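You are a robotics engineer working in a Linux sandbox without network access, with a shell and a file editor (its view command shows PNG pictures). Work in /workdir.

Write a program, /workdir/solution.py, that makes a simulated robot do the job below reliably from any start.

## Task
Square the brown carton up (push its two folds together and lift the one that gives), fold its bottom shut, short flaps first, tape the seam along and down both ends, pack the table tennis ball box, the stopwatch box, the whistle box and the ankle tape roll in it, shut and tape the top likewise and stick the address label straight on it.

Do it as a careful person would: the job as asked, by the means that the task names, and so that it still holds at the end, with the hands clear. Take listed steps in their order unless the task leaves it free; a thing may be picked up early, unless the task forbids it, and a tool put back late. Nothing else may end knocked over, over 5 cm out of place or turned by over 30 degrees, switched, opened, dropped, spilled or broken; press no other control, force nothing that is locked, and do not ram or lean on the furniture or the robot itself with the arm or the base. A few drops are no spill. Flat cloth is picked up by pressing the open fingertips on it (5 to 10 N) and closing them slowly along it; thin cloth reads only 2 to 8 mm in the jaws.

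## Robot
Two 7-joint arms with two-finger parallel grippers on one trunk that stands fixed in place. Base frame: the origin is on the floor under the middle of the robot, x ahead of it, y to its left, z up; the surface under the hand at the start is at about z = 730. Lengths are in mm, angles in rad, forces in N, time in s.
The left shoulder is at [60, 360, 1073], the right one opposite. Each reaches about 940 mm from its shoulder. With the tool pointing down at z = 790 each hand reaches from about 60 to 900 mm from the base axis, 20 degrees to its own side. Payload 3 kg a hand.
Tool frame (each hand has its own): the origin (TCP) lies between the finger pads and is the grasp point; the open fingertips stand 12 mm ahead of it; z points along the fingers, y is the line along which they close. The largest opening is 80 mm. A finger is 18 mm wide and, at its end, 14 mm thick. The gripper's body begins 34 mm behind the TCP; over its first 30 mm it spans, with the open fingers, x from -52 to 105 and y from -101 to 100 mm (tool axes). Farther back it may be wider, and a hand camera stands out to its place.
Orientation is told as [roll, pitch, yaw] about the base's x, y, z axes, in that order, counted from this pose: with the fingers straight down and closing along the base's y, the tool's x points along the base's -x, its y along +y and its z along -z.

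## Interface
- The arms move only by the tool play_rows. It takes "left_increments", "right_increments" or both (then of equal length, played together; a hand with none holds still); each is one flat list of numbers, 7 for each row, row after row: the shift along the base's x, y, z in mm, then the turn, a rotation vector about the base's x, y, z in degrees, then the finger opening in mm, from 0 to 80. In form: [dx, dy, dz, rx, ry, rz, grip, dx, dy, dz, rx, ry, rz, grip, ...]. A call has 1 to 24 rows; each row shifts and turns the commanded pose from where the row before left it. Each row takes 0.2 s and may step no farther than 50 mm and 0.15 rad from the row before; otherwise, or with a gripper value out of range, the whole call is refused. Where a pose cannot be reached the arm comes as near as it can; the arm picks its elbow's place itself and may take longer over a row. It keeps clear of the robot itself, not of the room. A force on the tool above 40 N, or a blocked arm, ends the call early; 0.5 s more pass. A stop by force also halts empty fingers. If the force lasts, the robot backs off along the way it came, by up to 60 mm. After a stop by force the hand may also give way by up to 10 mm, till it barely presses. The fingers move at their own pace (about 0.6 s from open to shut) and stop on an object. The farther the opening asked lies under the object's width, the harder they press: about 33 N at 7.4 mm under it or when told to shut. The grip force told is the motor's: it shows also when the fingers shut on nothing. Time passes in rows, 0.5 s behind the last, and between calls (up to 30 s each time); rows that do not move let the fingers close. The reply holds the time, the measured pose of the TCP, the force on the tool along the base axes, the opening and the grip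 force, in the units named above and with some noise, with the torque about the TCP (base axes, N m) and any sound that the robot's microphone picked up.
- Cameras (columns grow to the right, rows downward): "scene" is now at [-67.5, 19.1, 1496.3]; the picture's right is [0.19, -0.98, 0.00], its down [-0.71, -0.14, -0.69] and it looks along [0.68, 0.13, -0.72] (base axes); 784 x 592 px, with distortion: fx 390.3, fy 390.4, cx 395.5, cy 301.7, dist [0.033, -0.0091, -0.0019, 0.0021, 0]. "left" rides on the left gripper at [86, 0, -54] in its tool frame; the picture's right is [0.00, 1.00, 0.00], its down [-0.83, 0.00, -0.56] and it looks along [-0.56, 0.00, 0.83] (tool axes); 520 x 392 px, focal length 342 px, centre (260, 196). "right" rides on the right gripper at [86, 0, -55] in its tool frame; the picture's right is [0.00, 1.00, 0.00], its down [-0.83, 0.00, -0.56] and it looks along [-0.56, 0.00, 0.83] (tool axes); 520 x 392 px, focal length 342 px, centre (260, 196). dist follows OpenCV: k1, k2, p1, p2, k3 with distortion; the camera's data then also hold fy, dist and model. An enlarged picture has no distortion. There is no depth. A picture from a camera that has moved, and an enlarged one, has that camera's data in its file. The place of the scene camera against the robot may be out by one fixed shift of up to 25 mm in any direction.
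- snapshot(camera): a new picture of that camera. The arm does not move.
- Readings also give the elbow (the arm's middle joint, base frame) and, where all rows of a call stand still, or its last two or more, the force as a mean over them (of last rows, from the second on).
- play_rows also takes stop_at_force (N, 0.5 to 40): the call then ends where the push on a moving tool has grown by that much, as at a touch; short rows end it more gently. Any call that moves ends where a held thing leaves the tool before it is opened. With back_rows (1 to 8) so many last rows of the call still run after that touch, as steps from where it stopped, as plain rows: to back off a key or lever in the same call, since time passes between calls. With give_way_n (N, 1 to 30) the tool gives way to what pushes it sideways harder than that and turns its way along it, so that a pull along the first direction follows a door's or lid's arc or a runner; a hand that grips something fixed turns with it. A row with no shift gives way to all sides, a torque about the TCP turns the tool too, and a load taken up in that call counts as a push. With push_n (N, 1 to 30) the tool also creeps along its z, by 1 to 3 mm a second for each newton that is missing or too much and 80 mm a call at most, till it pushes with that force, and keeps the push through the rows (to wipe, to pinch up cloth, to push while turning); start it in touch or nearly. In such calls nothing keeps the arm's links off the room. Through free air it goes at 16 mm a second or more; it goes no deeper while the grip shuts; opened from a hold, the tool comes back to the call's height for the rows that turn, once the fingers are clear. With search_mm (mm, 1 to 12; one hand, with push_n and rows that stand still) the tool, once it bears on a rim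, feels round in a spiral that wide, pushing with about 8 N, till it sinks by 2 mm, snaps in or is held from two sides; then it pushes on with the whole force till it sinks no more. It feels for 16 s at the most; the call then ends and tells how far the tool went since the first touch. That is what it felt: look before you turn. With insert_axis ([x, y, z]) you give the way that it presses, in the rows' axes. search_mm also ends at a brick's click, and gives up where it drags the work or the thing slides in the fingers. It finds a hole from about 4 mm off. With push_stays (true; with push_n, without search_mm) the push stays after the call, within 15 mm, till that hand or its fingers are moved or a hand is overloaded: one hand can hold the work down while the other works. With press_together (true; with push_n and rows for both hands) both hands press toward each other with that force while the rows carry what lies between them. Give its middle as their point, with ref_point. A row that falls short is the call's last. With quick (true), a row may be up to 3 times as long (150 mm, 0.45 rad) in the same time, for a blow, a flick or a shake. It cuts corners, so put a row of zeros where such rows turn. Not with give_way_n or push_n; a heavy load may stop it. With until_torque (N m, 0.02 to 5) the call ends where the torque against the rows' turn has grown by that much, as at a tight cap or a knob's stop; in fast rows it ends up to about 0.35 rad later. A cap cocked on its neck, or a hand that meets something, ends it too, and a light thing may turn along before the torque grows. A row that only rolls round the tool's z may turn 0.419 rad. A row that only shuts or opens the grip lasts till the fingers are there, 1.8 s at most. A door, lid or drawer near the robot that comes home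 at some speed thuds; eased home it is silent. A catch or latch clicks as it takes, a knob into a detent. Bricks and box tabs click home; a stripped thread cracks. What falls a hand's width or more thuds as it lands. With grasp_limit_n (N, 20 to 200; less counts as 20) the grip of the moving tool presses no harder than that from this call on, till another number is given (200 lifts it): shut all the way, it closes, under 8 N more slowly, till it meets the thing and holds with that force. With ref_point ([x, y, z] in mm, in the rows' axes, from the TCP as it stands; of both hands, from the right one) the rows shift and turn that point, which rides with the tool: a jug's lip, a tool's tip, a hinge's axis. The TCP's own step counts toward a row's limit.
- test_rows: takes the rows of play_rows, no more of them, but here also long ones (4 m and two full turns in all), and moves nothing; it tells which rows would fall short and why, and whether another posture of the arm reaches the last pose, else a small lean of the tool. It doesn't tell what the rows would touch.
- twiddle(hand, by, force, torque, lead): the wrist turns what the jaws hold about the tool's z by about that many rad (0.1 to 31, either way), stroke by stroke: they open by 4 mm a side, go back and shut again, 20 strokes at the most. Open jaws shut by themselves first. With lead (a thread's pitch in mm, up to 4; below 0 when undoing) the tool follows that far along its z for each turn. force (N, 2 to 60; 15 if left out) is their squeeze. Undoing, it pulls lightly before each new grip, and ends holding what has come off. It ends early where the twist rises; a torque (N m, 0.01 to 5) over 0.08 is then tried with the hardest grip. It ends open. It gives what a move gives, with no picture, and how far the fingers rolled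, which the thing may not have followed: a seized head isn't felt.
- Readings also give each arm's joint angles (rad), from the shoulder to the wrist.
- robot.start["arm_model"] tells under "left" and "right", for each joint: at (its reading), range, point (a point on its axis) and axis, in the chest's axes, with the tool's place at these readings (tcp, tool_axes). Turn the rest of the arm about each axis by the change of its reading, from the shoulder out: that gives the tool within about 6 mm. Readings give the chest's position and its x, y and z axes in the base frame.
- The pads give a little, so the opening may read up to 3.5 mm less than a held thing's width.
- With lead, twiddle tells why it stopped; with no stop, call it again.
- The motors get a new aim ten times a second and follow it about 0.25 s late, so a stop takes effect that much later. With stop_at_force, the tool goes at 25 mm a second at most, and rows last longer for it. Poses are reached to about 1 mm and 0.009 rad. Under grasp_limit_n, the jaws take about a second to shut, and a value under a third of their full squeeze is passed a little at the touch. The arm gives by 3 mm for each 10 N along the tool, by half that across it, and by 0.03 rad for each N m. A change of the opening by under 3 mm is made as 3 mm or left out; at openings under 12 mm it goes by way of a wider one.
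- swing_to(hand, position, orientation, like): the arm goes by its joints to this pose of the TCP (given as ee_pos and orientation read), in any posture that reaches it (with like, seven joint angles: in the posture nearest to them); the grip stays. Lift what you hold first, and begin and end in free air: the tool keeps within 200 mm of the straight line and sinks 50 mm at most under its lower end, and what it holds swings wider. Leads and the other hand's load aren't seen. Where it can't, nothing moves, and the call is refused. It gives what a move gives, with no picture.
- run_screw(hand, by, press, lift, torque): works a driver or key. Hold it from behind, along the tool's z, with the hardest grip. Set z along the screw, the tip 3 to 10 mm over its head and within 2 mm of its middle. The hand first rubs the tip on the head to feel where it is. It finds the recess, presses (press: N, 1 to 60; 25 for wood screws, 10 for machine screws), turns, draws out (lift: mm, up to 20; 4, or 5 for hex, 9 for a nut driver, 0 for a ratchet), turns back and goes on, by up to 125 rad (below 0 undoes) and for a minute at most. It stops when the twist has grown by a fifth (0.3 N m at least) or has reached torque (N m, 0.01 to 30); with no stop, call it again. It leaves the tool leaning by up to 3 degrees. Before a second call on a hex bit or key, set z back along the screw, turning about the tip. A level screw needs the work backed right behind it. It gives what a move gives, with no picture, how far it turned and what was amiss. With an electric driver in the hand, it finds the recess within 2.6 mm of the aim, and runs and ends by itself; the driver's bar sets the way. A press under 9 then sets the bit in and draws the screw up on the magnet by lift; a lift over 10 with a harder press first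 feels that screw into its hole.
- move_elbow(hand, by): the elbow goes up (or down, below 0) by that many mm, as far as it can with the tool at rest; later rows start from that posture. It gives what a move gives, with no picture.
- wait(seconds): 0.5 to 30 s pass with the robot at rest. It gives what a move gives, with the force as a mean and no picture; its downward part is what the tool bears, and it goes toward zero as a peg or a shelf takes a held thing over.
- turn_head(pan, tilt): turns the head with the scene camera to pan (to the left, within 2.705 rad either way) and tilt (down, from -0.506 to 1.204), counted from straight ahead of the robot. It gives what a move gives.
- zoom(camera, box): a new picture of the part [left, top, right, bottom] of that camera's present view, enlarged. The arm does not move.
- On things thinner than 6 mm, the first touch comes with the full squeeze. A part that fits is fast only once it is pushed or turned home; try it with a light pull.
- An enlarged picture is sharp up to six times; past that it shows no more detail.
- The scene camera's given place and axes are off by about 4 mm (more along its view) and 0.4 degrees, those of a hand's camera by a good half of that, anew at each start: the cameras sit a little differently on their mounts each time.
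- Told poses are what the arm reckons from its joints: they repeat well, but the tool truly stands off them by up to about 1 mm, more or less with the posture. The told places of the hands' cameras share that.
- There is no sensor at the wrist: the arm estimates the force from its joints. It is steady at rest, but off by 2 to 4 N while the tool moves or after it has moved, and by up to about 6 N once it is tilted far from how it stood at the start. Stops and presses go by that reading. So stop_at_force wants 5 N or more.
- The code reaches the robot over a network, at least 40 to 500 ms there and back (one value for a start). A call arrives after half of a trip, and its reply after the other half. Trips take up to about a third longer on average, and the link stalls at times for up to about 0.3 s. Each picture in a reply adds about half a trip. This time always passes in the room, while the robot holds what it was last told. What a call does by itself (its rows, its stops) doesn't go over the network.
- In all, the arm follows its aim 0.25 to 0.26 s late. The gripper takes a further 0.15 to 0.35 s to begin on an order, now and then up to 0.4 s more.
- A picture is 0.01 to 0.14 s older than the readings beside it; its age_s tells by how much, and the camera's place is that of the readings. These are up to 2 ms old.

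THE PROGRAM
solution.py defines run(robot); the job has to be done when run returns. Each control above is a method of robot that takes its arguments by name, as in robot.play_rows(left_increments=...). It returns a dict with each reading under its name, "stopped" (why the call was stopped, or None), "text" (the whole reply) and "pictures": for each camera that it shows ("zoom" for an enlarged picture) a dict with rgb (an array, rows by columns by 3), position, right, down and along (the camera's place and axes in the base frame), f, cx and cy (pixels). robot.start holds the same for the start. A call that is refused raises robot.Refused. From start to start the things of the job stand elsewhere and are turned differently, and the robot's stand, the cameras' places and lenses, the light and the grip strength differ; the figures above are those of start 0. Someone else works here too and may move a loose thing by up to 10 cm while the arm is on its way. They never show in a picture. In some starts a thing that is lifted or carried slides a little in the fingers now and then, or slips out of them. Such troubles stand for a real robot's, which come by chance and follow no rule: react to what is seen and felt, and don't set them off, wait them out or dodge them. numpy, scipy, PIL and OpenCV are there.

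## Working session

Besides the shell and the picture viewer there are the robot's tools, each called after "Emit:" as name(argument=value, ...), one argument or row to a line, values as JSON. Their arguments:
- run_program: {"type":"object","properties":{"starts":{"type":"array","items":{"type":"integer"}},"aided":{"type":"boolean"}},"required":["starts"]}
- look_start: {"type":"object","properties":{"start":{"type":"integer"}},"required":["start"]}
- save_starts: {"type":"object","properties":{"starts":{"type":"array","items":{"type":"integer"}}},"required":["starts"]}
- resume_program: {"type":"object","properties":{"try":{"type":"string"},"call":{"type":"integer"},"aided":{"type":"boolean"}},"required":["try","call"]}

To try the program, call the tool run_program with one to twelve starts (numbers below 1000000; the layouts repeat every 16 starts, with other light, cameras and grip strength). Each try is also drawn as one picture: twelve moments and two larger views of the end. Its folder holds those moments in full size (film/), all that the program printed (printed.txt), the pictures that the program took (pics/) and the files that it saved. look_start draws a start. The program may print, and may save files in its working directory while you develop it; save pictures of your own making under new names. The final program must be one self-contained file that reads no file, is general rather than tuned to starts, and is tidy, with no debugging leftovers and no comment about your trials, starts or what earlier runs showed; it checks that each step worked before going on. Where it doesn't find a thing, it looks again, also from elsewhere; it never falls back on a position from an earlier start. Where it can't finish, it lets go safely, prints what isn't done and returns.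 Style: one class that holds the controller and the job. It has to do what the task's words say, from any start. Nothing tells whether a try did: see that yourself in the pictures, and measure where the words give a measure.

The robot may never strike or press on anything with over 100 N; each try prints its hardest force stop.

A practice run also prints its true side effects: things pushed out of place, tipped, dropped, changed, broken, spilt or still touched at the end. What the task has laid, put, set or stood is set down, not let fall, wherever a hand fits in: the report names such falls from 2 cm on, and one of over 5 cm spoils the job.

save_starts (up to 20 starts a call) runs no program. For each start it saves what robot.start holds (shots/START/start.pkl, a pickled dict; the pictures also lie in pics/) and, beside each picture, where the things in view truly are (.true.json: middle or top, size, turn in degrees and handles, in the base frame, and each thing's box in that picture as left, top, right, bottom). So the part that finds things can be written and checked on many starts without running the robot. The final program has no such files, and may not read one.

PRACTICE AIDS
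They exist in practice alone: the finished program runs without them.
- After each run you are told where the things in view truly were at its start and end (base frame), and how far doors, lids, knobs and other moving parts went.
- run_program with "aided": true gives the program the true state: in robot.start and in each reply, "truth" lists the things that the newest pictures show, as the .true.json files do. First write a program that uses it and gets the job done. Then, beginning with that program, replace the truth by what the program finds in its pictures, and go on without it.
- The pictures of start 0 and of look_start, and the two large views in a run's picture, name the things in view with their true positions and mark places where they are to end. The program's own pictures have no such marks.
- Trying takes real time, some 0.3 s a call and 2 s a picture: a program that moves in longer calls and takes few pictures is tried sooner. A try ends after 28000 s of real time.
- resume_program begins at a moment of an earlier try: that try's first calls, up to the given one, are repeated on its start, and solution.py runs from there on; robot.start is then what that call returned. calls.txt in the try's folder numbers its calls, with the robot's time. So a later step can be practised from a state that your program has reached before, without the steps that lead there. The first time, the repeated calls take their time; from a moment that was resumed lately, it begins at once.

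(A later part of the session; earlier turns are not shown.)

View /workdir/v/c0.png

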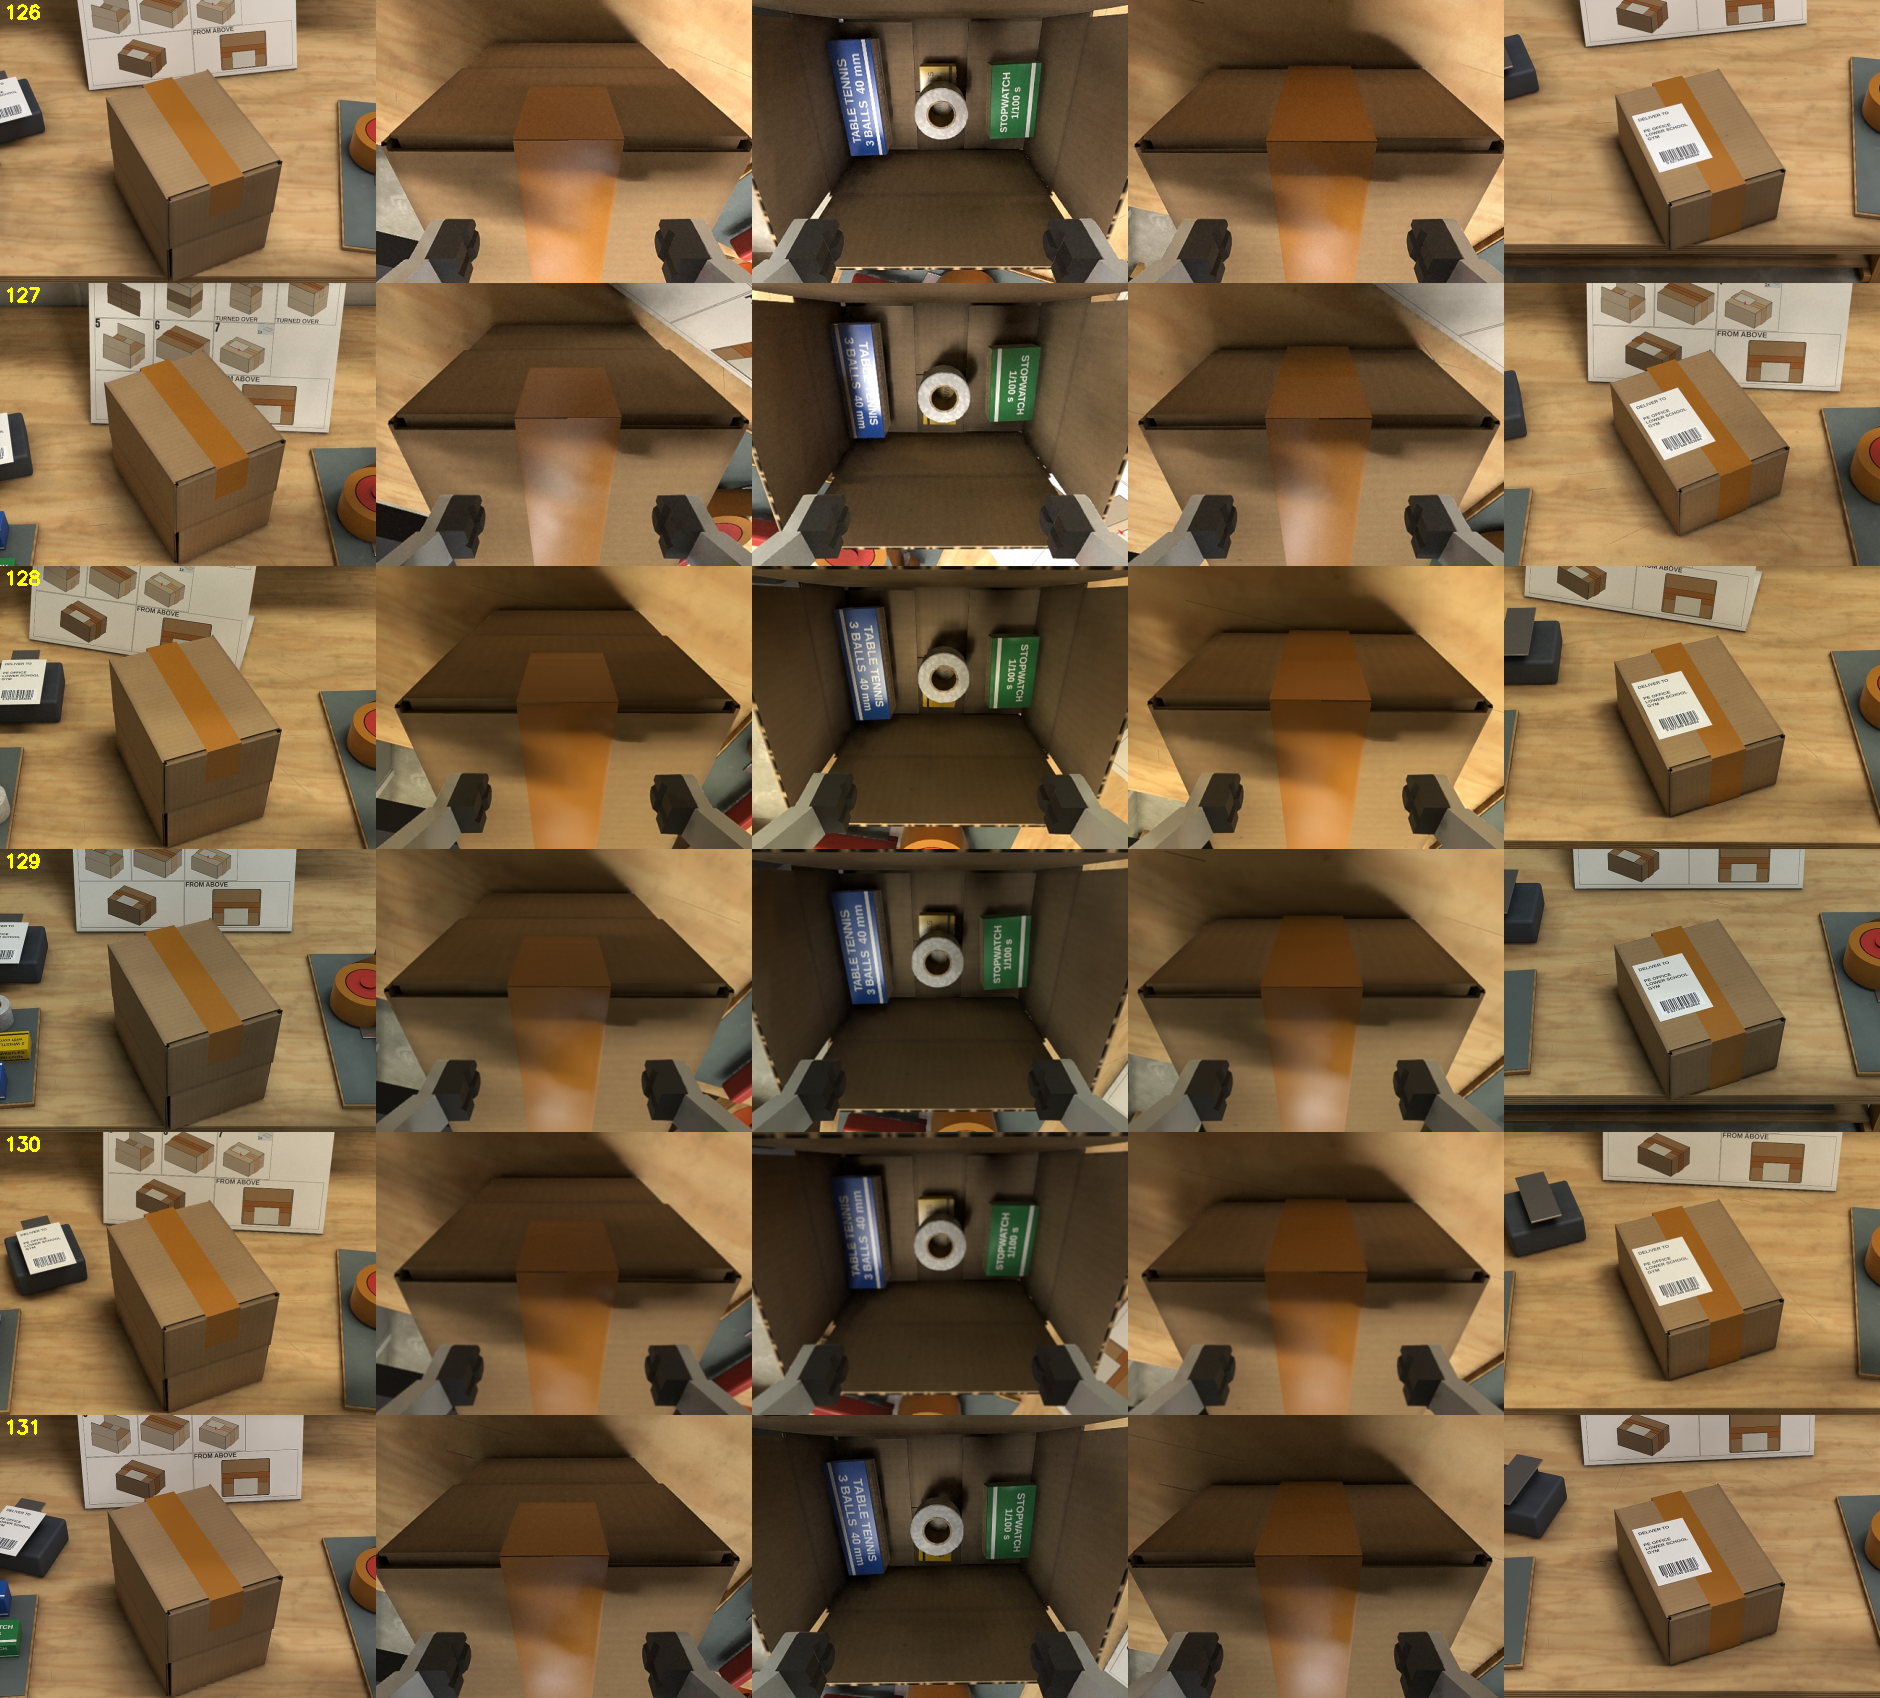

